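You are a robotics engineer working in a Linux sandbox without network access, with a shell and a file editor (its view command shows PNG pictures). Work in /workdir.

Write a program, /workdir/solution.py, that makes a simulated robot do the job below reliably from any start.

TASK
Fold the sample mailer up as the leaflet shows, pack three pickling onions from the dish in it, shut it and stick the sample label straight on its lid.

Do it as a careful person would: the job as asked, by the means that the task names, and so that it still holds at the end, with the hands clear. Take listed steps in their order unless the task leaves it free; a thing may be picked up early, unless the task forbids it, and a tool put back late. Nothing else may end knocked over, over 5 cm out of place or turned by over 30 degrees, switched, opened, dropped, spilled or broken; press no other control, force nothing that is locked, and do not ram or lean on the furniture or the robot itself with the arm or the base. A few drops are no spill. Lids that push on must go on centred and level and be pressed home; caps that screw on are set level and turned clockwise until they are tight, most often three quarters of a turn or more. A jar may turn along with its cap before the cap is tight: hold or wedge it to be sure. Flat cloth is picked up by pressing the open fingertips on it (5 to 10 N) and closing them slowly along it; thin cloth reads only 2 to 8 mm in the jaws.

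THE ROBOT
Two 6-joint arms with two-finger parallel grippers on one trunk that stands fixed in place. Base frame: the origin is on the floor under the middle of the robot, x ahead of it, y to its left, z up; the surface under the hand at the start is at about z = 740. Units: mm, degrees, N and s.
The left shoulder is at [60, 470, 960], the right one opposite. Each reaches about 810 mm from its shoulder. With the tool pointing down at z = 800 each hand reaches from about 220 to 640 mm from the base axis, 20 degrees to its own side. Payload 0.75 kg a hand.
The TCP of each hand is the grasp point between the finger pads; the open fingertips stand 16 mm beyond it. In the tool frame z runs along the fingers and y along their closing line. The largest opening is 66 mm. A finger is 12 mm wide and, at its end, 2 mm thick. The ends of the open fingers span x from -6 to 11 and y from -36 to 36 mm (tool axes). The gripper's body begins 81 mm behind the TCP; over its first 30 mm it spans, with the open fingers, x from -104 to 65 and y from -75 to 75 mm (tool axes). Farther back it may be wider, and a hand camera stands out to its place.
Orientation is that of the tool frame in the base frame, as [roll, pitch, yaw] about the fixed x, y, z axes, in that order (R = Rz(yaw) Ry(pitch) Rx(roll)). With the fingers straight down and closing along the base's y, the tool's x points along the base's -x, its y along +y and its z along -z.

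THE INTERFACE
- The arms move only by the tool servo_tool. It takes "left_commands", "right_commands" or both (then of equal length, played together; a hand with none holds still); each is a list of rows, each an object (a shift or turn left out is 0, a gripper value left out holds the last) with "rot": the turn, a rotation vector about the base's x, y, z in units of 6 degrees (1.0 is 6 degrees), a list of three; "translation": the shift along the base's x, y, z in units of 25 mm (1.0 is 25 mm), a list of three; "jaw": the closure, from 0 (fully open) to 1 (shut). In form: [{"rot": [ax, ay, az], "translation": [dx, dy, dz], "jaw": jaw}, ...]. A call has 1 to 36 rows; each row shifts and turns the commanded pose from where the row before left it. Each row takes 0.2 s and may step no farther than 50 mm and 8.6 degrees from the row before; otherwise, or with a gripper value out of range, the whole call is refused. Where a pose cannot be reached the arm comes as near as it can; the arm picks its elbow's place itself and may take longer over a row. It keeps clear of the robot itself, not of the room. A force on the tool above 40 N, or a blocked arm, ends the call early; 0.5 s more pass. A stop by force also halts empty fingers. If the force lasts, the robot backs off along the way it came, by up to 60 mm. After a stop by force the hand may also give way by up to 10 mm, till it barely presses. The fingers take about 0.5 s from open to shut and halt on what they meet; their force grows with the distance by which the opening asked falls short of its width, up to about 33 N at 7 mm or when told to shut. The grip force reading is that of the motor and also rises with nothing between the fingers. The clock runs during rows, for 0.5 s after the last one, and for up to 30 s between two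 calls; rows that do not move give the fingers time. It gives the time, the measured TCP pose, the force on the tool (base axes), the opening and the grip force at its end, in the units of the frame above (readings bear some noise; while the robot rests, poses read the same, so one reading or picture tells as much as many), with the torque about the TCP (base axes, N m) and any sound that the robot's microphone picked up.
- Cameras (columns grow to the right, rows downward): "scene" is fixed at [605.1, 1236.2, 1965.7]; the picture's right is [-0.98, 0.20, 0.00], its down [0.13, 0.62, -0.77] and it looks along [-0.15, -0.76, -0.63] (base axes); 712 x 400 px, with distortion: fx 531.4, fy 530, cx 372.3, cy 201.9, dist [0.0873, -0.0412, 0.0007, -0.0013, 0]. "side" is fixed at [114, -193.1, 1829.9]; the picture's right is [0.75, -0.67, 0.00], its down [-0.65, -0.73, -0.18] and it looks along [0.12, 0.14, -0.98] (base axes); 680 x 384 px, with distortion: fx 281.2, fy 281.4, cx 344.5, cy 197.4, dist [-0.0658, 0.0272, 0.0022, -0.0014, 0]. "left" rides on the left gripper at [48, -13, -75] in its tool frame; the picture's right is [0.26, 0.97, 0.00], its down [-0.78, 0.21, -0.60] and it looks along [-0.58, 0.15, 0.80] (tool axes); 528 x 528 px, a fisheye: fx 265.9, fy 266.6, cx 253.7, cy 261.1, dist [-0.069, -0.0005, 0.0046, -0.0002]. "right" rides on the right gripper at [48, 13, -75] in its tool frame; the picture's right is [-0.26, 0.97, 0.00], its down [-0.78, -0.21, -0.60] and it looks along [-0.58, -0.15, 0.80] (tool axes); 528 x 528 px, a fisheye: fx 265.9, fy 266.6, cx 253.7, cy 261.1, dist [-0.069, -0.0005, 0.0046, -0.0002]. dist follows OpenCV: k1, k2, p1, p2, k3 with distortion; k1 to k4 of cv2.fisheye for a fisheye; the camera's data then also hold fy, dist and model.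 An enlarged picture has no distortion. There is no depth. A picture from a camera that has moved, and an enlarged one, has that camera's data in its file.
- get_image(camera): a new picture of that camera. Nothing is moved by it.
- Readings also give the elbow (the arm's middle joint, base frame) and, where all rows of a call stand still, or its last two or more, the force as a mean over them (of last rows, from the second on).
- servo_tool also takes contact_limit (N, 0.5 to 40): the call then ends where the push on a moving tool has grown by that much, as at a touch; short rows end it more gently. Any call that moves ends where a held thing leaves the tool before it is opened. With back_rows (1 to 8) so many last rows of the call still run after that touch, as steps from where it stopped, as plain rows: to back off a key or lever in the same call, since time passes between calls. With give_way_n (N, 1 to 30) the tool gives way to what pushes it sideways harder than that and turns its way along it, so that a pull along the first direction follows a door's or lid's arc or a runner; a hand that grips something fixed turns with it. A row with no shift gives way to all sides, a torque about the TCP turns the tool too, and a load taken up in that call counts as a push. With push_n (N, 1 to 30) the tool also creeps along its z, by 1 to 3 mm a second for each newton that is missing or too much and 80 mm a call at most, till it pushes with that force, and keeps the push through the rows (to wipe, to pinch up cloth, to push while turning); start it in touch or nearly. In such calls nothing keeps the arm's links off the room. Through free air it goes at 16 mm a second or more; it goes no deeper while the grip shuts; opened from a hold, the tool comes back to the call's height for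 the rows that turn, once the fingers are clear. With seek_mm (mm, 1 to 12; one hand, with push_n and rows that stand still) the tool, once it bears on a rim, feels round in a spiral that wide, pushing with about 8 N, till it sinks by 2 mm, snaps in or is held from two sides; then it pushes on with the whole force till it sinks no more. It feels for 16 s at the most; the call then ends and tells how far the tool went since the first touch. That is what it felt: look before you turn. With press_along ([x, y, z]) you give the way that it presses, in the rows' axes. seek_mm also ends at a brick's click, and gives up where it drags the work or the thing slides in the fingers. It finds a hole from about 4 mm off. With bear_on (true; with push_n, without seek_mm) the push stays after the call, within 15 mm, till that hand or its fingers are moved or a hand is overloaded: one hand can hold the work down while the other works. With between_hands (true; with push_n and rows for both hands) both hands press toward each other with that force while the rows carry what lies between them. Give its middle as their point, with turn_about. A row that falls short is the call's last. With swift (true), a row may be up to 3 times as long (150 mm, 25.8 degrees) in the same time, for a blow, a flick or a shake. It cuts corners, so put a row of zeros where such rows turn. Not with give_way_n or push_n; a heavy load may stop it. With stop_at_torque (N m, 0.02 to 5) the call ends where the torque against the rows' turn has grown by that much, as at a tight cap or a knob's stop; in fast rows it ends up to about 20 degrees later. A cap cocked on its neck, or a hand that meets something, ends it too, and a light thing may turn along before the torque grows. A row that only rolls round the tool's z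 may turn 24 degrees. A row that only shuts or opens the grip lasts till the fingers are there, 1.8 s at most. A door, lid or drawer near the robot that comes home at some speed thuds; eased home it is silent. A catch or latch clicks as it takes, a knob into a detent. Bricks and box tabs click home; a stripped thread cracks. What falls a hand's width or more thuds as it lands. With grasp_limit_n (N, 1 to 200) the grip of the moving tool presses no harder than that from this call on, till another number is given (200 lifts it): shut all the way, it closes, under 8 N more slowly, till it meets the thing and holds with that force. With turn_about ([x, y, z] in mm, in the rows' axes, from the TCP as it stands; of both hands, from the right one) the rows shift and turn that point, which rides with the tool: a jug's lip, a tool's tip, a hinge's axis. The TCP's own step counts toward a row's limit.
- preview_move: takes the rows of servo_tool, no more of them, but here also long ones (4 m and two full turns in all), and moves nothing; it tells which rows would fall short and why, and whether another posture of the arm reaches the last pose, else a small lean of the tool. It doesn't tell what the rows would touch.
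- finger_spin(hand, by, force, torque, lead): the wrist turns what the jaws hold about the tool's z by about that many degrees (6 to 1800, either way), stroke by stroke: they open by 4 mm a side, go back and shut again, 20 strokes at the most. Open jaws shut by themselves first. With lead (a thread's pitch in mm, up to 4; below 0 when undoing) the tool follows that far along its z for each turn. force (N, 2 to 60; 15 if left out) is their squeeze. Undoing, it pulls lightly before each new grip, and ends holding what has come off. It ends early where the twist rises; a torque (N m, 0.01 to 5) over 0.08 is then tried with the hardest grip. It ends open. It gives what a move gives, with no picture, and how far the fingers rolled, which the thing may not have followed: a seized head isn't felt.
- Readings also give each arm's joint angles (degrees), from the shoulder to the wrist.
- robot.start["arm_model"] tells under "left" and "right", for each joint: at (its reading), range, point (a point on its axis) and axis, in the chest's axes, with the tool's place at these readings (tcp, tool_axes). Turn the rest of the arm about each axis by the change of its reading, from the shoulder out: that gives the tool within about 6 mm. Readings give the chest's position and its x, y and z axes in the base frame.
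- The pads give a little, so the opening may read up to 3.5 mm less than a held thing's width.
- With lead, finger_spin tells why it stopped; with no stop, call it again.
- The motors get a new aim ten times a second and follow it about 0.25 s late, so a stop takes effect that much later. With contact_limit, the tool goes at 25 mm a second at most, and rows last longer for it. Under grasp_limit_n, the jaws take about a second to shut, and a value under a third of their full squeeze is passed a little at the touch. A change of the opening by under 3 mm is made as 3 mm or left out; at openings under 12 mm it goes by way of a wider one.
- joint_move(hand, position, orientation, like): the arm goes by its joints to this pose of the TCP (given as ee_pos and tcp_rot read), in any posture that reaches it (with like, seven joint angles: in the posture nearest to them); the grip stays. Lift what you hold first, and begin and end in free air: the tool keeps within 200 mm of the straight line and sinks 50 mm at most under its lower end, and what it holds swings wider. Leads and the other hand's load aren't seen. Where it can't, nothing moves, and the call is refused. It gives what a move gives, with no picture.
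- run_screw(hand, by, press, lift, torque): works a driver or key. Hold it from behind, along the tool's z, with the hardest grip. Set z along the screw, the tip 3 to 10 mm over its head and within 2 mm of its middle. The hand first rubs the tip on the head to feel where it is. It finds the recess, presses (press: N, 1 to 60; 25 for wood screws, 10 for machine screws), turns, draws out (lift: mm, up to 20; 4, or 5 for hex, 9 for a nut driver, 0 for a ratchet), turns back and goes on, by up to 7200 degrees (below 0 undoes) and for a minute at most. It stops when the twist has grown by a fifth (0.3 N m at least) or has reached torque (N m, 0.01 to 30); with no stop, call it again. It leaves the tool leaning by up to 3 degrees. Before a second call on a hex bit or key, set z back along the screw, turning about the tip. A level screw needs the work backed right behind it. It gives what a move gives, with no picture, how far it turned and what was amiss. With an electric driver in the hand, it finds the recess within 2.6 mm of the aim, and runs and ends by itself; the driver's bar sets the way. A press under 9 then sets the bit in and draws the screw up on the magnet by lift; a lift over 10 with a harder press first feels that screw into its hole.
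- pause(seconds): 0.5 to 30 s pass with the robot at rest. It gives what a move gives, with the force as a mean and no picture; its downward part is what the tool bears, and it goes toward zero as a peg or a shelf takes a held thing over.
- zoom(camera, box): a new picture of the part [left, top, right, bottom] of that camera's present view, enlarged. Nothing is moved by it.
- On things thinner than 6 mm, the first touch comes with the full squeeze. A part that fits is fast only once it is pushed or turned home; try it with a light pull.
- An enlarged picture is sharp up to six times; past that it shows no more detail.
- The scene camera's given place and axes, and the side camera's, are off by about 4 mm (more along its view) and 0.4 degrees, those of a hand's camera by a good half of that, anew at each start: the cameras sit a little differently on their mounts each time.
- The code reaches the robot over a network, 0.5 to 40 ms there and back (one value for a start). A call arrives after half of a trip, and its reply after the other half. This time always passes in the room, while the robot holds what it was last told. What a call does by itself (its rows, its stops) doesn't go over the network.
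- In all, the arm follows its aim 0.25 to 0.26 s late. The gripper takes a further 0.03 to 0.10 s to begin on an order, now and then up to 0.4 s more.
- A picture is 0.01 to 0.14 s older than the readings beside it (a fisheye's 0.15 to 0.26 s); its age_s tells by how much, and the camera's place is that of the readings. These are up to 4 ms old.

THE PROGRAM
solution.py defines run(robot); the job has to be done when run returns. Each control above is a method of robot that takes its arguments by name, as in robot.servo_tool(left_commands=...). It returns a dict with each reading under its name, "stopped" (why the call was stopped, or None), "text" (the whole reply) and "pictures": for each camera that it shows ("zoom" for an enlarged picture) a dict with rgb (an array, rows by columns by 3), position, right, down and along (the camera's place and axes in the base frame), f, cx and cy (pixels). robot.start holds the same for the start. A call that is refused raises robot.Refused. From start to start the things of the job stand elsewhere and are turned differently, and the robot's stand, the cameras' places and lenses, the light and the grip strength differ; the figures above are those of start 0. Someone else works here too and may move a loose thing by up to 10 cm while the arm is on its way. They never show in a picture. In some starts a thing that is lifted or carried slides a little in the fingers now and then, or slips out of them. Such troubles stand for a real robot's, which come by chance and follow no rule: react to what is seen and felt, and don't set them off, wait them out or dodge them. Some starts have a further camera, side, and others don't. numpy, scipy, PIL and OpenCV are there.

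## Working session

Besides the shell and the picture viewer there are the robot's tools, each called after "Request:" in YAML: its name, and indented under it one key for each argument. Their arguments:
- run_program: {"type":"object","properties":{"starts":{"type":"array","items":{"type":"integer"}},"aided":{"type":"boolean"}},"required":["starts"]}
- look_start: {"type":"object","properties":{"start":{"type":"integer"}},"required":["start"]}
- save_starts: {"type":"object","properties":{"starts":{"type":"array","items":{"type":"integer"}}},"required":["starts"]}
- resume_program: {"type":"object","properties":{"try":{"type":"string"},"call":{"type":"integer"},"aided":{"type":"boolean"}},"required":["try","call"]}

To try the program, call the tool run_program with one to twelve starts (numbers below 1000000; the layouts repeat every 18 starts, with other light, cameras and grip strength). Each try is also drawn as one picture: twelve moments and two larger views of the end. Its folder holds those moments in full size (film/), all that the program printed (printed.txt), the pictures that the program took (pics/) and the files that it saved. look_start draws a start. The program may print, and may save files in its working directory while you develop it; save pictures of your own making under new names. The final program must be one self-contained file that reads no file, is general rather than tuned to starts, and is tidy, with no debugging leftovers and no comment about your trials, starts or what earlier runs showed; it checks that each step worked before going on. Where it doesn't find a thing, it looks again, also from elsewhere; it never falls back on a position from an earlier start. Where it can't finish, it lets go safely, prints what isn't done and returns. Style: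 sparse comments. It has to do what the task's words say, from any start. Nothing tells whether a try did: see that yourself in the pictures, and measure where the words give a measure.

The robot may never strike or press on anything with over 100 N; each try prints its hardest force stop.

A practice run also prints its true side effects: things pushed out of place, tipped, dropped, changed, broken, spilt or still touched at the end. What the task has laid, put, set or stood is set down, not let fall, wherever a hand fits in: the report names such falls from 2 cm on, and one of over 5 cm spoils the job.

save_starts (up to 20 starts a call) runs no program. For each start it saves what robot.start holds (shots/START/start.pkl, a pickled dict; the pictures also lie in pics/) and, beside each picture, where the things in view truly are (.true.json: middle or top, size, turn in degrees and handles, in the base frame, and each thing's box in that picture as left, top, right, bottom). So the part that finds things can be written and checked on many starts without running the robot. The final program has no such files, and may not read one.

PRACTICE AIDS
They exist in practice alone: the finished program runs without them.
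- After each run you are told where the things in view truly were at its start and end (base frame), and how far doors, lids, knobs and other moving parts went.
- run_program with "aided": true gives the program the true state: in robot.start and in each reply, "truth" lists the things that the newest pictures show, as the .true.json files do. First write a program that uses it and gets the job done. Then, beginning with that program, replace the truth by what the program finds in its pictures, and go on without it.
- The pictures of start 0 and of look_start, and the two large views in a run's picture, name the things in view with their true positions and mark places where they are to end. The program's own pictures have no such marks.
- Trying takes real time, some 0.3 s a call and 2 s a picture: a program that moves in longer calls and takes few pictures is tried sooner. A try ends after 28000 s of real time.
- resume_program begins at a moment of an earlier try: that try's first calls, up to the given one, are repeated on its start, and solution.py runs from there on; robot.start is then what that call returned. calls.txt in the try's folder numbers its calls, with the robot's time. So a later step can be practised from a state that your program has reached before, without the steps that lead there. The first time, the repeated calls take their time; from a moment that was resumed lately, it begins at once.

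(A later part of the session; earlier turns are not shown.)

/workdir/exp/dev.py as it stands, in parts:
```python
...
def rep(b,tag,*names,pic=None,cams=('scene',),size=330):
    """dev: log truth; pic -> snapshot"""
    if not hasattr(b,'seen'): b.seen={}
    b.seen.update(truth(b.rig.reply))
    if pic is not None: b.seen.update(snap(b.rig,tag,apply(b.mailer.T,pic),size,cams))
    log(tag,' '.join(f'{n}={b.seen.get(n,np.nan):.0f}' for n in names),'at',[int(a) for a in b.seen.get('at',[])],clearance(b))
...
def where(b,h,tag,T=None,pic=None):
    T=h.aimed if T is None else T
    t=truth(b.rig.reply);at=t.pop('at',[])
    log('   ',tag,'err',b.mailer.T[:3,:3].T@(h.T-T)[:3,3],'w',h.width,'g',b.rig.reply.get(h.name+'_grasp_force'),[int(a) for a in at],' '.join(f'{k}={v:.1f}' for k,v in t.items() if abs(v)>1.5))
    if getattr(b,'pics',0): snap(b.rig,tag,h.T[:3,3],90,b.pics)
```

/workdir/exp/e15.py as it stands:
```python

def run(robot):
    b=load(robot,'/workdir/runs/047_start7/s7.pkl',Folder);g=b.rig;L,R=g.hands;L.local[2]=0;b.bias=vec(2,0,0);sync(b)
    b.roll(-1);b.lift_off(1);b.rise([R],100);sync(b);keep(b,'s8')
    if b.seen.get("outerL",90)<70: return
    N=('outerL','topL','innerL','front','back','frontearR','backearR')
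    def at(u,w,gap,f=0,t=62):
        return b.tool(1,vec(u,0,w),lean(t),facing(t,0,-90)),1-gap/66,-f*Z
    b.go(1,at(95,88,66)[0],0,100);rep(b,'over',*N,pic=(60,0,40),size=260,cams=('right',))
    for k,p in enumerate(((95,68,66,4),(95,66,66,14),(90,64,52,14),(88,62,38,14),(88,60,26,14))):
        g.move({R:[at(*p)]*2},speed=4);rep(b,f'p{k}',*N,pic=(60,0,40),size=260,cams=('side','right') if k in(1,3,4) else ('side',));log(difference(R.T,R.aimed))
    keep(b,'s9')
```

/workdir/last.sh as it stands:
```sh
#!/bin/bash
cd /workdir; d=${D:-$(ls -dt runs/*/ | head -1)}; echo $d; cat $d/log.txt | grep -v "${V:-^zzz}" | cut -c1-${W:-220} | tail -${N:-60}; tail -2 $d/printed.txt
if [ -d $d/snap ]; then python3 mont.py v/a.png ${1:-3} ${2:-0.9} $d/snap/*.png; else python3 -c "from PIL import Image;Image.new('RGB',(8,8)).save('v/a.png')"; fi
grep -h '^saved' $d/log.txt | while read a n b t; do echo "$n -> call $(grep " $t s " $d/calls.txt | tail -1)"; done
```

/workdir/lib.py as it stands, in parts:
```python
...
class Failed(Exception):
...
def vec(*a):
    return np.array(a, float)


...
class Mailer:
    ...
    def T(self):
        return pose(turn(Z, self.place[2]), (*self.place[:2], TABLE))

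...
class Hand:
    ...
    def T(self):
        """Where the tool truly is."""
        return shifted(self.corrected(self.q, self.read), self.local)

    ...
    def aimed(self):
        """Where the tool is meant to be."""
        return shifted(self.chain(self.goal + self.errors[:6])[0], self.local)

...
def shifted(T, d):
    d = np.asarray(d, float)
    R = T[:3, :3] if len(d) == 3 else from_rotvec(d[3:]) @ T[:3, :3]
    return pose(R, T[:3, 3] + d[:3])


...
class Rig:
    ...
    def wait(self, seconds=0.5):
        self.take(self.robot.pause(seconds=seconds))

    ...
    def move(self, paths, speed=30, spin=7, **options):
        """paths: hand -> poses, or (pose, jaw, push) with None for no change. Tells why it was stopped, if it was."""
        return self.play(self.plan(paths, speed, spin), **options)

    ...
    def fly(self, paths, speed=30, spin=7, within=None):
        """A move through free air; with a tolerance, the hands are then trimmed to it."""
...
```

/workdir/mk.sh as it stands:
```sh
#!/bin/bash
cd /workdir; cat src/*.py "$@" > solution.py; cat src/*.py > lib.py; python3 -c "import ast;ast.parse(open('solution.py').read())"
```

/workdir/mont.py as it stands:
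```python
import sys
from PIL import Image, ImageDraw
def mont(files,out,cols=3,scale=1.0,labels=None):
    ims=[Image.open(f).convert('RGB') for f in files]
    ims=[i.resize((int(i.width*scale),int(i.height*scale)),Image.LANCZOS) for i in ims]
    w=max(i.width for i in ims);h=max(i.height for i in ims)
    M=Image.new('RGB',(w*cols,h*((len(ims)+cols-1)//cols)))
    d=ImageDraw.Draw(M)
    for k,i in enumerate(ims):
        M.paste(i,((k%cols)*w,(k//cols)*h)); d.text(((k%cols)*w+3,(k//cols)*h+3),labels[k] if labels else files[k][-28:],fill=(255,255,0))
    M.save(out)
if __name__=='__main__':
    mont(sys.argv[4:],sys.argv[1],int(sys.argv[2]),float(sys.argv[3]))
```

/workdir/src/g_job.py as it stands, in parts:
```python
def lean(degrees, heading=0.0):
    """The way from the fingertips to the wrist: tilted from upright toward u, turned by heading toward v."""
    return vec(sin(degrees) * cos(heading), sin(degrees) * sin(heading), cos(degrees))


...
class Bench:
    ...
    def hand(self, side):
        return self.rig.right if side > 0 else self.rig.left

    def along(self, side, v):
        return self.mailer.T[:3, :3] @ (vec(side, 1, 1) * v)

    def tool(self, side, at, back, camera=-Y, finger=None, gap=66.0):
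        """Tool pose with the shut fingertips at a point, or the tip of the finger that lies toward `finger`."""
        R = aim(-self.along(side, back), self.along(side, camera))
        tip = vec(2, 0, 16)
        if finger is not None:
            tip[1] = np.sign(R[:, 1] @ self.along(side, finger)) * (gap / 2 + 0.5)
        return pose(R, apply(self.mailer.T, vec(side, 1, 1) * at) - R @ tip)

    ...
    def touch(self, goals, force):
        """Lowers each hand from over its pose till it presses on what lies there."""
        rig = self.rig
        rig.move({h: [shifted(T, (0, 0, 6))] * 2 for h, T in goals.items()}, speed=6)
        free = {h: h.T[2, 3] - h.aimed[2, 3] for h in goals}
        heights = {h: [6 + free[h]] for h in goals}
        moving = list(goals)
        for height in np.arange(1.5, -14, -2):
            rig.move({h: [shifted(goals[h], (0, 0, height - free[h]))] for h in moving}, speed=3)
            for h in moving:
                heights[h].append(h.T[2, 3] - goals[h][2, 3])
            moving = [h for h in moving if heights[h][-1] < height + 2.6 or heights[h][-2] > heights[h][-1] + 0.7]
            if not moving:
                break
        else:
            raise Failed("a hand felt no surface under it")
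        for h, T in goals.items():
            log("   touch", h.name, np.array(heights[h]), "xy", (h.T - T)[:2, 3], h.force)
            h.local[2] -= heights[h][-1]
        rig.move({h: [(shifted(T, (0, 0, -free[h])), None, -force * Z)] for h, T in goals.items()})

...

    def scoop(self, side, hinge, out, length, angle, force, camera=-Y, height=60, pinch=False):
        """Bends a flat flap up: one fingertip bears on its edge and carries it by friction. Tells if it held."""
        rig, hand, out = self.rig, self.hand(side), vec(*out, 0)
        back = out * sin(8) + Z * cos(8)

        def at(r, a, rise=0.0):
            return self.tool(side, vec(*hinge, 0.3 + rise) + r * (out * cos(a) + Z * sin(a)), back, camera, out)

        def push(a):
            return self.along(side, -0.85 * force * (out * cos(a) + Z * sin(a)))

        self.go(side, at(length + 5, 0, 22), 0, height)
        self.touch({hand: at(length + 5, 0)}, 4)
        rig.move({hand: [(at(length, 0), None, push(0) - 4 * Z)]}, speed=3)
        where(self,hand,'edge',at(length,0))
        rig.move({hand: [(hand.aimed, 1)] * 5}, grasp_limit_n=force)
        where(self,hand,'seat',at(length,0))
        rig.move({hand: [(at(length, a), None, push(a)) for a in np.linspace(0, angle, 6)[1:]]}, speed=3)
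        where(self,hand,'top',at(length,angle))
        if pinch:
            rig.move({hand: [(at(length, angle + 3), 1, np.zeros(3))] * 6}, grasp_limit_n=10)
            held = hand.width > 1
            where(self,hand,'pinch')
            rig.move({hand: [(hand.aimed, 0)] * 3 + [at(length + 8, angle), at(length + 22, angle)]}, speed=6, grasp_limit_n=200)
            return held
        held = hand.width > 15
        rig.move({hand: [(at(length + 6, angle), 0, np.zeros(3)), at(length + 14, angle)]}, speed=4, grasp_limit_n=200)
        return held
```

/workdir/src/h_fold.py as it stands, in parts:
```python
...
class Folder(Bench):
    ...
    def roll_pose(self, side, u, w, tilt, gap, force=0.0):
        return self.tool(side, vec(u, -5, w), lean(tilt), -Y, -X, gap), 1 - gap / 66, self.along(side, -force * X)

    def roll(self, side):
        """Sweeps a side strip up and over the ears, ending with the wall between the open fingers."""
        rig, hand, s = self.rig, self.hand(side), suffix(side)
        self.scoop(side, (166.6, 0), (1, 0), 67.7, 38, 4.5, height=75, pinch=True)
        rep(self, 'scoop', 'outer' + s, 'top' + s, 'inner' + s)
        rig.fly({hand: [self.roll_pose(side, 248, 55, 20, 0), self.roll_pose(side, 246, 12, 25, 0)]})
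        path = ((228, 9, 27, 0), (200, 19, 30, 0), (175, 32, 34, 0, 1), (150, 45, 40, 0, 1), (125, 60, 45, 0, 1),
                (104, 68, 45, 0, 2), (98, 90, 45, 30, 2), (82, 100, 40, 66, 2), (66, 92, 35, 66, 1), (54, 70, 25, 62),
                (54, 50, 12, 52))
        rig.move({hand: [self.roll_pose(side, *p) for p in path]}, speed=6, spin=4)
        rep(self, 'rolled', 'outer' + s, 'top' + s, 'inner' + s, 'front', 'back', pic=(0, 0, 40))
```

```bash
cd /workdir
python3 - <<'E'
p='src/g_job.py';s=open(p).read()
s=s.replace('''        rig.move({hand: [(hand.aimed, 1)] * 5}, grasp_limit_n=force)
''','''        rig.move({hand: [(hand.aimed, 1, push(0) - down * Z) for down in np.repeat((3, 2, 1, 0), 3)]}, grasp_limit_n=force)
''')
open(p,'w').write(s)
p='src/h_fold.py';s=open(p).read()
s=s.replace('''        self.scoop(side, (166.6, 0), (1, 0), 67.7, 38, 4.5, height=75, pinch=True)
''','''        if not any(self.scoop(side, (166.6, v), (1, 0), 67.7, 38, 4.5, height=75, pinch=True) for v in (0, -5, 5, 0)):
            raise Failed("a side wall won't come off the table")
''')
open(p,'w').write(s)
p='exp/dev.py';s=open(p).read()
s=s.replace("""[int(a) for a in at],' '.join(f'{k}={v:.1f}' for k,v in t.items() if abs(v)>1.5))""","""[int(a) for a in at],' '.join(f'{k}={v:.0f}' for k,v in t.items() if abs(v)>1.5 and k[:3] in('inn','top','out','win')))""")
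open(p,'w').write(s)
E
./mk.sh exp/dev.py exp/e15.py
```

```text
(no output)
```

Request:
resume_program:
  try: "047_start7"
  call: 254
  aided: true

```text
start 7: the program ran to its end; ended at 415 s after 27 calls; force stops 1, the hardest at 40 N; side effects: none; picture: runs/052_start7/film.png
truly, at the start (base frame, mm): sample mailer middle [338.0, -23.0, 741.0], turned -60.0 degrees; pickling onion middle [272.0, 278.0, 764.0], turned -90.0 degrees; sample mailer inside top [341.0, -21.0, 743.0], turned -60.0 degrees; pickling onion middle [348.0, 272.0, 765.0], turned -90.0 degrees; pickling onion middle [424.0, 277.0, 763.0], turned -90.0 degrees; sample label middle [338.0, -425.0, 815.0], turned -69.0 degrees; sample mailer front wall middle [261.0, -67.0, 741.0], turned to 0.0 degrees (shut 90.0, open 0.0); sample mailer right outer wall middle [403.0, -136.0, 741.0], turned to -0.0 degrees (shut 90.0, open 0.0); sample mailer right front ear middle [322.0, -170.0, 741.0], turned to -0.0 degrees (shut 90.0, open 0.0); dish middle [348.0, 277.0, 749.0], turned -90.0 degrees; sample mailer right wall top middle [421.0, -167.0, 741.0], turned to 0.0 degrees (shut 90.0, open 0.0); sample mailer left back ear middle [353.0, 125.0, 741.0], turned to 0.0 degrees (shut 90.0, open 0.0); sample mailer left lid wing middle [435.0, 162.0, 741.0], turned to 0.0 degrees (shut 90.0, open 0.0); sample mailer back wall middle [415.0, 22.0, 741.0], turned to -0.0 degrees (shut 90.0, open 0.0); sample mailer right back ear middle [473.0, -83.0, 741.0], turned to 0.0 degrees (shut 90.0, open 0.0); sample mailer right inner wall middle [439.0, -198.0, 741.0], turned to 0.0 degrees (shut 90.0, open 0.0)
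truly, at the end (base frame, mm): sample mailer middle [424.0, -43.0, 741.0], turned -86.0 degrees; pickling onion middle [272.0, 278.0, 764.0], turned -90.0 degrees; sample mailer inside top [428.0, -43.0, 743.0], turned -86.0 degrees; pickling onion middle [348.0, 272.0, 765.0], turned -90.0 degrees; pickling onion middle [424.0, 277.0, 763.0], turned -90.0 degrees; sample label middle [338.0, -425.0, 815.0], turned -69.0 degrees; sample mailer left inner wall middle [408.0, 157.0, 753.0], turned to 13.3 degrees (shut 90.0, open 0.0); sample mailer left wall top middle [411.0, 123.0, 742.0], turned to 5.6 degrees (shut 90.0, open 0.0); dish middle [348.0, 277.0, 749.0], turned -90.0 degrees; sample mailer right front ear middle [387.0, -152.0, 778.0], turned to 65.9 degrees (shut 90.0, open 0.0); sample mailer right back ear middle [478.0, -144.0, 779.0], turned to 66.8 degrees (shut 90.0, open 0.0); sample mailer lid middle [521.0, -35.0, 854.0], turned to -0.1 degrees (shut 90.0, open 0.0); sample mailer front wall middle [357.0, -48.0, 772.0], turned to 70.9 degrees (shut 90.0, open 0.0); sample mailer right lid wing middle [526.0, -146.0, 856.0], turned to 10.5 degrees (shut 90.0, open 0.0); sample mailer back wall middle [491.0, -38.0, 772.0], turned to 70.0 degrees (shut 90.0, open 0.0); sample mailer left outer wall middle [414.0, 87.0, 742.0], turned to 0.2 degrees (shut 90.0, open 0.0)
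truly, parts that move: sample mailer front wall turns from 90 (shut) to 0 (open) degrees: 0 at the start, 0 to 70.9 on the way, 70.9 at the end; sample mailer right outer wall turns from 90 (shut) to 0 (open) degrees: -0 at the start, -0 to 0.5 on the way, 0.4 at the end; sample mailer right front ear turns from 90 (shut) to 0 (open) degrees: -0 at the start, -0 to 65.9 on the way, 65.9 at the end; sample mailer right wall top turns from 90 (shut) to 0 (open) degrees: 0 at the start, 0 to 0.4 on the way, 0.1 at the end; sample mailer left back ear turns from 90 (shut) to 0 (open) degrees: 0 at the start, 0 to 65.8 on the way, 65.8 at the end; sample mailer left lid wing turns from 90 (shut) to 0 (open) degrees: 0 at the start, -0.4 to 0 on the way, -0.4 at the end; sample mailer back wall turns from 90 (shut) to 0 (open) degrees: -0 at the start, -0 to 70.3 on the way, 70 at the end; sample mailer right back ear turns from 90 (shut) to 0 (open) degrees: 0 at the start, 0 to 67.2 on the way, 66.8 at the end
```

```bash
cd /workdir && W=130 ./last.sh 4 0.6
```

```text
runs/052_start7/
   touch left [ 4.9  3.1  0.6 -0.4 -0.4] xy [-4.2 -1.7] [-1.6  2.2 13.2]
    edge err [-2.8 -3.5 -0.2] w 65.9 g 1.1 [412, -28, 741, -82, 0] 
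    seat err [ 0.5 -2.7  0.1] w 58.8 g 4.2 [413, -29, 741, -82, 0] 
    top err [-3.3 -1.8 -1.5] w 52.9 g 2.6 [413, -29, 741, -82, 0] innerL=20 topL=18
    pinch err [-6.2  2.6  3.4] w 31.8 g 3.8 [414, -30, 741, -83, 0] innerL=33 topL=16
scoop outerL=-0 topL=4 innerL=11 at [414, -30, 741, -83, 0] 
STOP stopped in row 12 (right hand): the force on the tool passed its limit at 40 N (the readings are from after the stop); the co
rolled outerL=0 topL=6 innerL=14 front=71 back=70 at [424, -43, 741, -86, 0] 
saved s8 t 414.9
s8 -> call 280 414.9 s servo_tool
```

View /workdir/v/a.png

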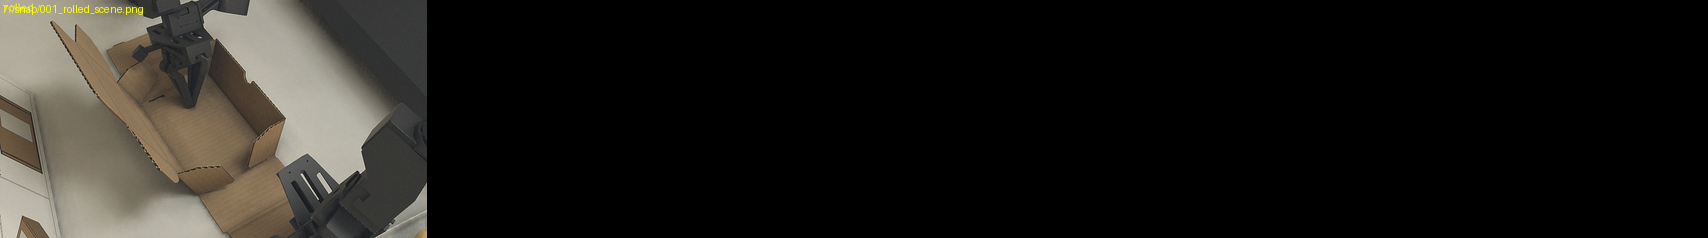

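```bash
cd /workdir && python3 - <<'E'
p='src/g_job.py';s=open(p).read()
i=s.index("        where(self,hand,'top',at(length,angle))")
s=s[:i]+'''        lifted = hand.width
        rig.wait(1.5)
        held = hand.width > max(30, lifted - 7)
        where(self,hand,'top %d %s'%(lifted,held),at(length,angle))
        if held and keep:
            rig.move({hand: [(hand.aimed, 1 - hand.width / 66)]}, grasp_limit_n=200)
        else:
            rig.move({hand: [(at(length + 6, angle), 0, np.zeros(3)), at(length + 14, angle)]}, speed=4, grasp_limit_n=200)
        return held
'''
s=s.replace("pinch=False","keep=False")
open(p,'w').write(s)
p='src/h_fold.py';s=open(p).read()
i=s.index("        if not any(self.scoop")
s=s[:i]+'''        if not any(self.scoop(side, (166.6, v), (1, 0), 67.7, 30, 4.5, height=75, keep=True) for v in (0, -5, 5, 0)):
            raise Failed("a side wall won't come off the table")
        gap = hand.width
        rig.move({hand: [(self.tool(side, vec(u, 0, w), lean(tilt), -Y, X, gap), None, self.along(side, -2 * X))
                         for u, w, tilt in ((208, 38, 10), (180, 42, 13), (150, 48, 15), (125, 54, 15), (106, 57, 15))]}, speed=6)
        rep(self, 'swept', 'outer' + s, 'top' + s, 'inner' + s, pic=(0, 0, 40))
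        rig.move({hand: [(self.tool(side, vec(u, 0, w), lean(15), -Y, X), 0, np.zeros(3))
                         for u, w in ((135, 70), (170, 100), (200, 135))]}, speed=12)
        rep(self, 'rest', 'outer' + s, 'top' + s, 'inner' + s, pic=(0, 0, 40))
        rig.fly({hand: [self.roll_pose(side, 205, 135, 20, 0), self.roll_pose(side, 200, 70, 25, 0), self.roll_pose(side, 175, 48, 32, 0)]})
        path = ((150, 50, 40, 0, 1), (125, 60, 45, 0, 1),
                (104, 68, 45, 0, 2), (98, 90, 45, 30, 2), (82, 100, 40, 66, 2), (66, 92, 35, 66, 1), (54, 70, 25, 62),
                (54, 50, 12, 52))
        rig.move({hand: [self.roll_pose(side, *p) for p in path]}, speed=6, spin=4)
        rep(self, 'rolled', 'outer' + s, 'top' + s, 'inner' + s, 'front', 'back', pic=(0, 0, 40))
'''
open(p,'w').write(s)
E
./mk.sh exp/dev.py exp/e15.py
```

```text
(no output)
```

Request:
resume_program:
  try: "047_start7"
  call: 254
  aided: true

```text
start 7: the program ran to its end; ended at 449 s after 48 calls; force stops 0; side effects: ship box left inner is still touched; picture: runs/053_start7/film.png
truly, at the start (base frame, mm): sample mailer middle [338.0, -23.0, 741.0], turned -60.0 degrees; pickling onion middle [272.0, 278.0, 764.0], turned -90.0 degrees; sample mailer inside top [341.0, -21.0, 743.0], turned -60.0 degrees; pickling onion middle [348.0, 272.0, 765.0], turned -90.0 degrees; pickling onion middle [424.0, 277.0, 763.0], turned -90.0 degrees; sample label middle [338.0, -425.0, 815.0], turned -69.0 degrees; sample mailer front wall middle [261.0, -67.0, 741.0], turned to 0.0 degrees (shut 90.0, open 0.0); sample mailer right outer wall middle [403.0, -136.0, 741.0], turned to -0.0 degrees (shut 90.0, open 0.0); sample mailer right front ear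 middle [322.0, -170.0, 741.0], turned to -0.0 degrees (shut 90.0, open 0.0); dish middle [348.0, 277.0, 749.0], turned -90.0 degrees; sample mailer right wall top middle [421.0, -167.0, 741.0], turned to 0.0 degrees (shut 90.0, open 0.0); sample mailer left back ear middle [353.0, 125.0, 741.0], turned to 0.0 degrees (shut 90.0, open 0.0); sample mailer left lid wing middle [435.0, 162.0, 741.0], turned to 0.0 degrees (shut 90.0, open 0.0); sample mailer back wall middle [415.0, 22.0, 741.0], turned to -0.0 degrees (shut 90.0, open 0.0); sample mailer right back ear middle [473.0, -83.0, 741.0], turned to 0.0 degrees (shut 90.0, open 0.0); sample mailer right inner wall middle [439.0, -198.0, 741.0], turned to 0.0 degrees (shut 90.0, open 0.0)
truly, at the end (base frame, mm): sample mailer middle [414.0, -35.0, 741.0], turned -82.0 degrees; pickling onion middle [272.0, 278.0, 764.0], turned -90.0 degrees; sample mailer inside top [418.0, -35.0, 743.0], turned -82.0 degrees; pickling onion middle [348.0, 272.0, 765.0], turned -90.0 degrees; pickling onion middle [424.0, 277.0, 763.0], turned -90.0 degrees; sample label middle [338.0, -425.0, 815.0], turned -69.0 degrees; sample mailer left front ear middle [358.0, 53.0, 779.0], turned to 89.4 degrees (shut 90.0, open 0.0); sample mailer left inner wall middle [397.0, 92.0, 769.0], turned to 17.3 degrees (shut 90.0, open 0.0); sample mailer left back ear middle [445.0, 65.0, 779.0], turned to 89.4 degrees (shut 90.0, open 0.0); sample mailer left outer wall middle [397.0, 94.0, 746.0], turned to 8.8 degrees (shut 90.0, open 0.0); sample mailer left wall top middle [393.0, 123.0, 754.0], turned to 129.2 degrees (shut 90.0, open 0.0); sample mailer right front ear middle [382.0, -145.0, 779.0], turned to 65.9 degrees (shut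 90.0, open 0.0); sample mailer right back ear middle [473.0, -133.0, 779.0], turned to 67.1 degrees (shut 90.0, open 0.0); sample mailer front wall middle [347.0, -44.0, 772.0], turned to 69.9 degrees (shut 90.0, open 0.0); sample mailer back wall middle [481.0, -26.0, 772.0], turned to 69.6 degrees (shut 90.0, open 0.0); sample mailer lid middle [511.0, -22.0, 854.0], turned to -0.1 degrees (shut 90.0, open 0.0)
truly, parts that move: sample mailer front wall turns from 90 (shut) to 0 (open) degrees: 0 at the start, 0 to 70.9 on the way, 69.9 at the end; sample mailer right outer wall turns from 90 (shut) to 0 (open) degrees: -0 at the start, -0 to 0.3 on the way, -0 at the end; sample mailer right front ear turns from 90 (shut) to 0 (open) degrees: -0 at the start, -0 to 65.9 on the way, 65.9 at the end; sample mailer right wall top turns from 90 (shut) to 0 (open) degrees: 0 at the start, 0 to 0.4 on the way, 0.3 at the end; sample mailer left back ear turns from 90 (shut) to 0 (open) degrees: 0 at the start, 0 to 99.5 on the way, 89.4 at the end; sample mailer left lid wing turns from 90 (shut) to 0 (open) degrees: 0 at the start, -0.4 to 0 on the way, -0.4 at the end; sample mailer back wall turns from 90 (shut) to 0 (open) degrees: -0 at the start, -0 to 70.3 on the way, 69.6 at the end; sample mailer right back ear turns from 90 (shut) to 0 (open) degrees: 0 at the start, 0 to 67.2 on the way, 67.1 at the end
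```

```bash
cd /workdir && W=130 ./last.sh 4 0.6
```

```text
runs/053_start7/
   touch left [ 8.4 -0.2 -0.2 -0.3 -0.3] xy [ 1.6 -0.7] [-6.   6.4 18.4]
    edge err [ 3.1 -4.5  1.8] w 65.9 g 1.2 [412, -29, 741, -82, 0] 
    seat err [ 0.2 -1.4  2.3] w 58.5 g 3.4 [412, -29, 741, -82, 0] 
    top 15 False err [ 7.3 -4.8  2.2] w 0.4 g 0.1 [412, -29, 741, -82, 0] 
   touch left [5.9 1.8 0.2 0.1 0.1] xy [-0.3  0.7] [-2.3  1.3 13.3]
    edge err [-0.4 -4.1 -0.1] w 65.9 g 0.0 [412, -29, 741, -82, 0] 
    seat err [-1.4 -2.   0.6] w 52.5 g 3.9 [413, -30, 741, -82, 0] 
    top 48 True err [-2.3 -1.6  0. ] w 48.8 g 3.5 [413, -30, 741, -82, 0] innerL=16 topL=18
swept outerL=29 topL=105 innerL=18 at [413, -30, 741, -83, 0] 
rest outerL=29 topL=54 innerL=9 at [413, -30, 741, -83, 0] 
rolled outerL=16 topL=130 innerL=18 front=70 back=70 at [413, -30, 741, -83, 0] 
saved s8 t 449.0
s8 -> call 302 449.0 s get_image
```

View /workdir/v/a.png

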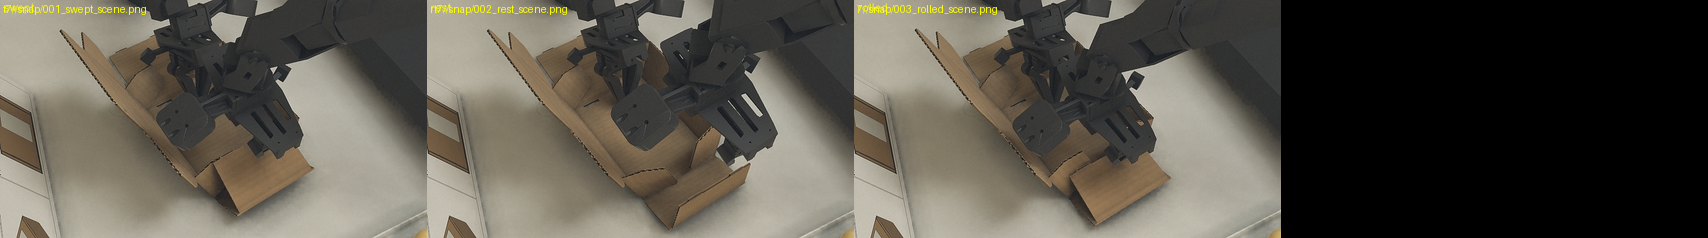

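```bash
cd /workdir
python3 - <<'E'
p='src/g_job.py';s=open(p).read()
s=s.replace('''        free = {h: h.T[2, 3] - h.aimed[2, 3] for h in goals}
        heights = {h: [6 + free[h]] for h in goals}
''','''        heights = {h: [h.T[2, 3] - T[2, 3]] for h, T in goals.items()}
        for h in goals:
            h.command = shifted(h.command, (0, 0, heights[h][0] - 6))
''')
s=s.replace("(0, 0, height - free[h])","(0, 0, height)").replace("(shifted(T, (0, 0, -free[h])), None, -force * Z)","(T, None, -force * Z)")
open(p,'w').write(s)
p='src/h_fold.py';s=open(p).read()
s=s.replace("((208, 38, 10), (180, 42, 13), (150, 48, 15), (125, 54, 15), (106, 57, 15))","((212, 35, 10), (192, 25, 13), (170, 22, 15), (147, 31, 15), (125, 46, 15), (106, 52, 15))")
s=s.replace("((150, 50, 40, 0, 1), (125, 60, 45, 0, 1),","((148, 40, 40, 0, 1), (125, 55, 45, 0, 1),").replace("175, 48, 32, 0","175, 40, 32, 0")
open(p,'w').write(s)
E
./mk.sh exp/dev.py exp/e15.py
```

```text
(no output)
```

Request:
resume_program:
  try: "047_start7"
  call: 254
  aided: true

```text
start 7: the program ran to its end; ended at 424 s after 31 calls; force stops 1, the hardest at 40 N; side effects: none; picture: runs/054_start7/film.png
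truly, at the start (base frame, mm): sample mailer middle [338.0, -23.0, 741.0], turned -60.0 degrees; pickling onion middle [272.0, 278.0, 764.0], turned -90.0 degrees; sample mailer inside top [341.0, -21.0, 743.0], turned -60.0 degrees; pickling onion middle [348.0, 272.0, 765.0], turned -90.0 degrees; pickling onion middle [424.0, 277.0, 763.0], turned -90.0 degrees; sample label middle [338.0, -425.0, 815.0], turned -69.0 degrees; sample mailer front wall middle [261.0, -67.0, 741.0], turned to 0.0 degrees (shut 90.0, open 0.0); sample mailer right outer wall middle [403.0, -136.0, 741.0], turned to -0.0 degrees (shut 90.0, open 0.0); sample mailer right front ear middle [322.0, -170.0, 741.0], turned to -0.0 degrees (shut 90.0, open 0.0); dish middle [348.0, 277.0, 749.0], turned -90.0 degrees; sample mailer right wall top middle [421.0, -167.0, 741.0], turned to 0.0 degrees (shut 90.0, open 0.0); sample mailer left back ear middle [353.0, 125.0, 741.0], turned to 0.0 degrees (shut 90.0, open 0.0); sample mailer left lid wing middle [435.0, 162.0, 741.0], turned to 0.0 degrees (shut 90.0, open 0.0); sample mailer back wall middle [415.0, 22.0, 741.0], turned to -0.0 degrees (shut 90.0, open 0.0); sample mailer right back ear middle [473.0, -83.0, 741.0], turned to 0.0 degrees (shut 90.0, open 0.0); sample mailer right inner wall middle [439.0, -198.0, 741.0], turned to 0.0 degrees (shut 90.0, open 0.0)
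truly, at the end (base frame, mm): sample mailer middle [421.0, -40.0, 741.0], turned -84.0 degrees; pickling onion middle [272.0, 278.0, 764.0], turned -90.0 degrees; sample mailer inside top [425.0, -40.0, 743.0], turned -84.0 degrees; pickling onion middle [348.0, 272.0, 765.0], turned -90.0 degrees; pickling onion middle [424.0, 277.0, 763.0], turned -90.0 degrees; sample label middle [338.0, -425.0, 815.0], turned -69.0 degrees; sample mailer left front ear middle [368.0, 56.0, 779.0], turned to 76.3 degrees (shut 90.0, open 0.0); sample mailer left back ear middle [456.0, 69.0, 779.0], turned to 65.5 degrees (shut 90.0, open 0.0); sample mailer left outer wall middle [408.0, 90.0, 742.0], turned to 0.0 degrees (shut 90.0, open 0.0); sample mailer left wall top middle [405.0, 126.0, 742.0], turned to 1.6 degrees (shut 90.0, open 0.0); sample mailer right front ear middle [386.0, -150.0, 778.0], turned to 65.9 degrees (shut 90.0, open 0.0); sample mailer right back ear middle [476.0, -140.0, 779.0], turned to 66.7 degrees (shut 90.0, open 0.0); sample mailer front wall middle [354.0, -47.0, 772.0], turned to 70.9 degrees (shut 90.0, open 0.0); sample mailer lid middle [518.0, -31.0, 854.0], turned to -0.1 degrees (shut 90.0, open 0.0); sample mailer back wall middle [488.0, -34.0, 772.0], turned to 70.1 degrees (shut 90.0, open 0.0); sample mailer right lid wing middle [525.0, -142.0, 856.0], turned to 10.5 degrees (shut 90.0, open 0.0)
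truly, parts that move: sample mailer front wall turns from 90 (shut) to 0 (open) degrees: 0 at the start, 0 to 70.9 on the way, 70.9 at the end; sample mailer right outer wall turns from 90 (shut) to 0 (open) degrees: -0 at the start, -0 to 0.5 on the way, 0.5 at the end; sample mailer right front ear turns from 90 (shut) to 0 (open) degrees: -0 at the start, -0 to 65.9 on the way, 65.9 at the end; sample mailer right wall top turns from 90 (shut) to 0 (open) degrees: 0 at the start, 0 to 0.4 on the way, -0 at the end; sample mailer left back ear turns from 90 (shut) to 0 (open) degrees: 0 at the start, 0 to 65.8 on the way, 65.5 at the end; sample mailer left lid wing turns from 90 (shut) to 0 (open) degrees: 0 at the start, -0.4 to 0 on the way, -0.4 at the end; sample mailer back wall turns from 90 (shut) to 0 (open) degrees: -0 at the start, -0 to 70.3 on the way, 70.1 at the end; sample mailer right back ear turns from 90 (shut) to 0 (open) degrees: 0 at the start, 0 to 67.2 on the way, 66.7 at the end
```

```bash
cd /workdir && W=130 ./last.sh 4 0.6
```

```text
runs/054_start7/
   touch left [ 5.   2.9  0.8 -0.1 -0.2] xy [-2.  -0.7] [-2.7  2.5 13.1]
    edge err [ 0.3 -2.6 -0.2] w 65.9 g 1.0 [412, -28, 741, -82, 0] 
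    seat err [-1.  -1.8 -0.4] w 55.1 g 4.2 [413, -29, 741, -82, 0] 
    top 51 True err [-4.5 -1.4 -1.2] w 51.8 g 3.3 [413, -29, 741, -82, 0] innerL=13 topL=13 outerL=2
STOP stopped in row 7 (right hand): the force on the tool passed its limit at 40 N (the readings are from after the stop); the com
swept outerL=-0 topL=2 innerL=3 at [421, -41, 741, -84, 0] 
rest outerL=-0 topL=2 innerL=3 at [421, -40, 741, -84, 0] 
rolled outerL=0 topL=2 innerL=3 front=71 back=70 at [421, -40, 741, -84, 0] 
saved s8 t 423.8
s8 -> call 285 423.8 s get_image
```

View /workdir/v/a.png

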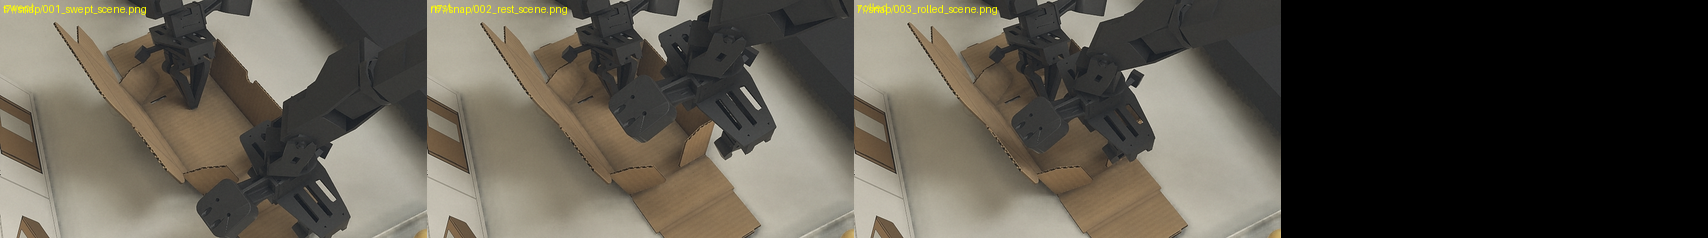

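```bash
cd /workdir
python3 - <<'E'
p='src/g_job.py';s=open(p).read()
i=s.index("        lifted = hand.width")
s=s[:i]+'''        lifted = hand.width
        if pinch:
            rig.move({hand: [(hand.aimed, 1, np.zeros(3))] * 16}, grasp_limit_n=12)
            held = 1 < hand.width < 12
        else:
            rig.wait(1.5)
            held = hand.width > max(30, lifted - 7)
        where(self,hand,'top %d %s'%(lifted,held),at(length,angle))
        if not (held and pinch):
            rig.move({hand: [(at(length + 6, angle), 0, np.zeros(3)), at(length + 14, angle)]}, speed=4, grasp_limit_n=200)
        return held
'''
s=s.replace("keep=False","pinch=False")
open(p,'w').write(s)
p='src/h_fold.py';s=open(p).read()
i=s.index("        if not any(self.scoop");j=s.index("        rep(self, 'rest', 'outer'")
s=s[:i]+'''        if not any(self.scoop(side, (166.6, v), (1, 0), 67.7, 48, 4.5, height=75, pinch=True) for v in (0, -5, 5, 0)):
            raise Failed("a side wall won't come off the table")
        rig.move({hand: [(self.tool(side, vec(u, 0, w), lean(tilt)), None, self.along(side, vec(-1, 0, 0)))
                         for u, w, tilt in ((178, 64, 8), (160, 86, 6), (135, 104, 3), (100, 112, 0))]}, speed=6)
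        rep(self, 'swept', 'outer' + s, 'top' + s, 'inner' + s, pic=(0, 0, 40))
        rig.move({hand: [(self.tool(side, vec(u, 0, w), lean(0)), 0, np.zeros(3))
                         for u, w in ((100, 112), (115, 115), (135, 150), (190, 150))]}, speed=12, grasp_limit_n=200)
'''+s[j:]
s=s.replace("205, 135, 20, 0","205, 140, 20, 0")
open(p,'w').write(s)
E
./mk.sh exp/dev.py exp/e15.py
```

```text
(no output)
```

Request:
resume_program:
  try: "047_start7"
  call: 254
  aided: true

```text
start 7: the program ran to its end; ended at 429 s after 31 calls; force stops 0; side effects: none; picture: runs/055_start7/film.png
truly, at the start (base frame, mm): sample mailer middle [338.0, -23.0, 741.0], turned -60.0 degrees; pickling onion middle [272.0, 278.0, 764.0], turned -90.0 degrees; sample mailer inside top [341.0, -21.0, 743.0], turned -60.0 degrees; pickling onion middle [348.0, 272.0, 765.0], turned -90.0 degrees; pickling onion middle [424.0, 277.0, 763.0], turned -90.0 degrees; sample label middle [338.0, -425.0, 815.0], turned -69.0 degrees; sample mailer front wall middle [261.0, -67.0, 741.0], turned to 0.0 degrees (shut 90.0, open 0.0); sample mailer right outer wall middle [403.0, -136.0, 741.0], turned to -0.0 degrees (shut 90.0, open 0.0); sample mailer right front ear middle [322.0, -170.0, 741.0], turned to -0.0 degrees (shut 90.0, open 0.0); dish middle [348.0, 277.0, 749.0], turned -90.0 degrees; sample mailer right wall top middle [421.0, -167.0, 741.0], turned to 0.0 degrees (shut 90.0, open 0.0); sample mailer left back ear middle [353.0, 125.0, 741.0], turned to 0.0 degrees (shut 90.0, open 0.0); sample mailer left lid wing middle [435.0, 162.0, 741.0], turned to 0.0 degrees (shut 90.0, open 0.0); sample mailer back wall middle [415.0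, 22.0, 741.0], turned to -0.0 degrees (shut 90.0, open 0.0); sample mailer right back ear middle [473.0, -83.0, 741.0], turned to 0.0 degrees (shut 90.0, open 0.0); sample mailer right inner wall middle [439.0, -198.0, 741.0], turned to 0.0 degrees (shut 90.0, open 0.0)
truly, at the end (base frame, mm): sample mailer middle [411.0, -32.0, 741.0], turned -83.0 degrees; pickling onion middle [272.0, 278.0, 764.0], turned -90.0 degrees; sample mailer inside top [415.0, -31.0, 743.0], turned -83.0 degrees; pickling onion middle [348.0, 272.0, 765.0], turned -90.0 degrees; pickling onion middle [424.0, 277.0, 763.0], turned -90.0 degrees; sample label middle [338.0, -425.0, 815.0], turned -69.0 degrees; sample mailer left front ear middle [356.0, 62.0, 779.0], turned to 76.6 degrees (shut 90.0, open 0.0); sample mailer left back ear middle [443.0, 78.0, 779.0], turned to 65.7 degrees (shut 90.0, open 0.0); sample mailer left outer wall middle [395.0, 98.0, 742.0], turned to 0.0 degrees (shut 90.0, open 0.0); sample mailer right front ear middle [380.0, -142.0, 778.0], turned to 65.9 degrees (shut 90.0, open 0.0); sample mailer left wall top middle [391.0, 134.0, 742.0], turned to 0.8 degrees (shut 90.0, open 0.0); sample mailer right back ear middle [469.0, -130.0, 779.0], turned to 67.1 degrees (shut 90.0, open 0.0); sample mailer front wall middle [345.0, -40.0, 772.0], turned to 70.9 degrees (shut 90.0, open 0.0); sample mailer back wall middle [478.0, -24.0, 772.0], turned to 70.1 degrees (shut 90.0, open 0.0); sample mailer lid middle [508.0, -20.0, 854.0], turned to -0.1 degrees (shut 90.0, open 0.0); sample mailer left inner wall middle [387.0, 163.0, 760.0], turned to 34.4 degrees (shut 90.0, open 0.0)
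truly, parts that move: sample mailer front wall turns from 90 (shut) to 0 (open) degrees: 0 at the start, 0 to 70.9 on the way, 70.9 at the end; sample mailer right outer wall turns from 90 (shut) to 0 (open) degrees: -0 at the start, -0 to 0.1 on the way, 0.1 at the end; sample mailer right front ear turns from 90 (shut) to 0 (open) degrees: -0 at the start, -0 to 65.9 on the way, 65.9 at the end; sample mailer right wall top turns from 90 (shut) to 0 (open) degrees: 0 at the start, 0 to 0.4 on the way, 0.3 at the end; sample mailer left back ear turns from 90 (shut) to 0 (open) degrees: 0 at the start, 0 to 65.8 on the way, 65.7 at the end; sample mailer left lid wing turns from 90 (shut) to 0 (open) degrees: 0 at the start, -0.4 to 0 on the way, -0.4 at the end; sample mailer back wall turns from 90 (shut) to 0 (open) degrees: -0 at the start, -0 to 70.3 on the way, 70.1 at the end; sample mailer right back ear turns from 90 (shut) to 0 (open) degrees: 0 at the start, 0 to 67.2 on the way, 67.1 at the end
```

```bash
cd /workdir && W=130 ./last.sh 4 0.6
```

```text
runs/055_start7/
   touch left [ 8.1  0.4 -0.   0.   0. ] xy [0.9 0.5] [-5.6  5.8 18.6]
    edge err [-5.   1.3 -0.4] w 65.9 g 0.6 [412, -28, 741, -82, 0] 
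    seat err [ 0.8 -2.2 -0.2] w 59.9 g 2.8 [412, -29, 741, -82, 0] 
    top 51 True err [-0.5  1.3  7.1] w 10.7 g 1.3 [413, -30, 741, -83, 0] innerL=70 topL=3
swept outerL=0 topL=-1 innerL=1 at [413, -30, 741, -83, 0] 
rest outerL=0 topL=-1 innerL=35 at [413, -30, 741, -83, 0] 
rolled outerL=0 topL=1 innerL=35 front=71 back=70 at [413, -30, 741, -83, 0] 
saved s8 t 429.2
s8 -> call 285 429.2 s get_image
```

View /workdir/v/a.png

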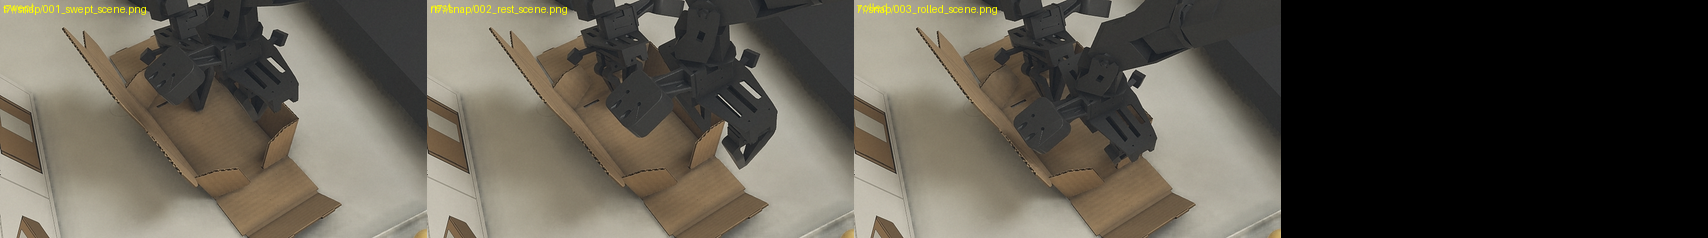

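```bash
cd /workdir && python3 - <<'E'
p='src/g_job.py';s=open(p).read()
i=s.index("        lifted = hand.width")
s=s[:i]+'''        lifted = hand.width
        rig.wait(1.2)
        held = hand.width > (25 if stay else max(30, lifted - 7))
        where(self,hand,'top %d %s'%(lifted,held),at(length,angle))
        if not (held and stay):
            rig.move({hand: [(at(length + 6, angle), 0, np.zeros(3)), at(length + 14, angle)]}, speed=4, grasp_limit_n=200)
        return held
'''
s=s.replace("pinch=False","stay=False")
open(p,'w').write(s)
p='src/h_fold.py';s=open(p).read()
i=s.index("        if not any(self.scoop");j=s.index("        rep(self, 'rest', 'outer'")
s=s[:i]+'''        if not any(self.scoop(side, (166.6, v), (1, 0), 67.7, 48, 4.5, height=75, stay=True) for v in (0, -5, 5, 0)):
            raise Failed("a side wall won't come off the table")

        def grip(u, w, tilt, gap, force=1):
            return self.tool(side, vec(u, 0, w), lean(tilt)), 1 - gap / 66, self.along(side, -force * X)

        rig.move({hand: [grip(179, 50, 8, gap, 2) for gap in (40, 32, 24, 16)] + [grip(175, 38, 8, 12, 0)] + [grip(175, 38, 8, 0, 0)] * 2},
                 speed=5, grasp_limit_n=200)
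        where(self,hand,'pinch')
        rig.move({hand: [grip(u, w, tilt, 0) for u, w, tilt in ((171, 56, 7), (162, 72, 5), (138, 94, 0), (101, 104, -8))]}, speed=6)
        rep(self, 'swept', 'outer' + s, 'top' + s, 'inner' + s, pic=(0, 0, 40))
        rig.move({hand: [grip(u, w, 0, 66, 0) for u, w in ((101, 104), (115, 110), (135, 150), (190, 150))]}, speed=12)
'''+s[j:]
open(p,'w').write(s)
E
./mk.sh exp/dev.py exp/e15.py
```

```text
(no output)
```

Request:
resume_program:
  try: "047_start7"
  call: 254
  aided: true

```text
start 7: the program ran to its end; ended at 427 s after 32 calls; force stops 1, the hardest at 40 N; side effects: none; picture: runs/056_start7/film.png
truly, at the start (base frame, mm): sample mailer middle [338.0, -23.0, 741.0], turned -60.0 degrees; pickling onion middle [272.0, 278.0, 764.0], turned -90.0 degrees; sample mailer inside top [341.0, -21.0, 743.0], turned -60.0 degrees; pickling onion middle [348.0, 272.0, 765.0], turned -90.0 degrees; pickling onion middle [424.0, 277.0, 763.0], turned -90.0 degrees; sample label middle [338.0, -425.0, 815.0], turned -69.0 degrees; sample mailer front wall middle [261.0, -67.0, 741.0], turned to 0.0 degrees (shut 90.0, open 0.0); sample mailer right outer wall middle [403.0, -136.0, 741.0], turned to -0.0 degrees (shut 90.0, open 0.0); sample mailer right front ear middle [322.0, -170.0, 741.0], turned to -0.0 degrees (shut 90.0, open 0.0); dish middle [348.0, 277.0, 749.0], turned -90.0 degrees; sample mailer right wall top middle [421.0, -167.0, 741.0], turned to 0.0 degrees (shut 90.0, open 0.0); sample mailer left back ear middle [353.0, 125.0, 741.0], turned to 0.0 degrees (shut 90.0, open 0.0); sample mailer left lid wing middle [435.0, 162.0, 741.0], turned to 0.0 degrees (shut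 90.0, open 0.0); sample mailer back wall middle [415.0, 22.0, 741.0], turned to -0.0 degrees (shut 90.0, open 0.0); sample mailer right back ear middle [473.0, -83.0, 741.0], turned to 0.0 degrees (shut 90.0, open 0.0); sample mailer right inner wall middle [439.0, -198.0, 741.0], turned to 0.0 degrees (shut 90.0, open 0.0)
truly, at the end (base frame, mm): sample mailer middle [419.0, -36.0, 741.0], turned -84.0 degrees; pickling onion middle [272.0, 278.0, 764.0], turned -90.0 degrees; sample mailer inside top [423.0, -36.0, 743.0], turned -84.0 degrees; pickling onion middle [348.0, 272.0, 765.0], turned -90.0 degrees; pickling onion middle [424.0, 277.0, 763.0], turned -90.0 degrees; sample label middle [338.0, -425.0, 815.0], turned -69.0 degrees; sample mailer left front ear middle [365.0, 60.0, 779.0], turned to 76.5 degrees (shut 90.0, open 0.0); sample mailer left back ear middle [453.0, 73.0, 779.0], turned to 65.6 degrees (shut 90.0, open 0.0); sample mailer left outer wall middle [405.0, 94.0, 742.0], turned to 0.0 degrees (shut 90.0, open 0.0); sample mailer left wall top middle [402.0, 130.0, 742.0], turned to -0.1 degrees (shut 90.0, open 0.0); sample mailer right front ear middle [384.0, -145.0, 778.0], turned to 65.9 degrees (shut 90.0, open 0.0); sample mailer right back ear middle [474.0, -136.0, 779.0], turned to 67.0 degrees (shut 90.0, open 0.0); sample mailer front wall middle [352.0, -43.0, 772.0], turned to 70.9 degrees (shut 90.0, open 0.0); sample mailer lid middle [515.0, -26.0, 854.0], turned to -0.1 degrees (shut 90.0, open 0.0); sample mailer right lid wing middle [522.0, -137.0, 856.0], turned to 10.5 degrees (shut 90.0, open 0.0); sample mailer back wall middle [486.0, -29.0, 772.0], turned to 70.2 degrees (shut 90.0, open 0.0)
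truly, parts that move: sample mailer front wall turns from 90 (shut) to 0 (open) degrees: 0 at the start, 0 to 70.9 on the way, 70.9 at the end; sample mailer right outer wall turns from 90 (shut) to 0 (open) degrees: -0 at the start, -0 to 0.1 on the way, 0 at the end; sample mailer right front ear turns from 90 (shut) to 0 (open) degrees: -0 at the start, -0 to 65.9 on the way, 65.9 at the end; sample mailer right wall top turns from 90 (shut) to 0 (open) degrees: 0 at the start, 0 to 0.4 on the way, 0.3 at the end; sample mailer left back ear turns from 90 (shut) to 0 (open) degrees: 0 at the start, 0 to 65.8 on the way, 65.6 at the end; sample mailer left lid wing turns from 90 (shut) to 0 (open) degrees: 0 at the start, -0.4 to 0 on the way, -0.4 at the end; sample mailer back wall turns from 90 (shut) to 0 (open) degrees: -0 at the start, -0 to 70.3 on the way, 70.2 at the end; sample mailer right back ear turns from 90 (shut) to 0 (open) degrees: 0 at the start, 0 to 67.2 on the way, 67 at the end
```

```bash
cd /workdir && W=130 ./last.sh 4 0.6
```

```text
runs/056_start7/
   touch left [ 7.9  0.3 -0.  -0.   0. ] xy [0.8 0.5] [-5.4  6.6 18.7]
    edge err [-5.   1.3 -0.5] w 65.9 g 1.3 [412, -28, 741, -82, 0] 
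    seat err [-0.1 -2.4 -0.2] w 57.4 g 3.0 [412, -29, 741, -82, 0] 
    top 51 True err [-3.6 -1.2 -2.2] w 51.4 g 3.3 [413, -29, 741, -82, 0] innerL=37 topL=12
STOP stopped in row 8 (left hand): the force on the tool passed its limit at 40 N (the readings are from after the stop); the comm
    pinch err [ 0.5 -0.1  0.4] w 12.6 g 1.6 [417, -35, 741, -84, 0] innerL=58 topL=3
STOP stopped in row 4 (left hand): the held thing left the tool; the commanded pose is now the measured one
swept outerL=0 topL=-0 innerL=29 at [419, -36, 741, -84, 0] 
rest outerL=0 topL=-0 innerL=29 at [419, -36, 741, -84, 0] 
rolled outerL=0 topL=-0 innerL=29 front=71 back=70 at [419, -36, 741, -84, 0] 
saved s8 t 427.2
s8 -> call 286 427.2 s get_image
```

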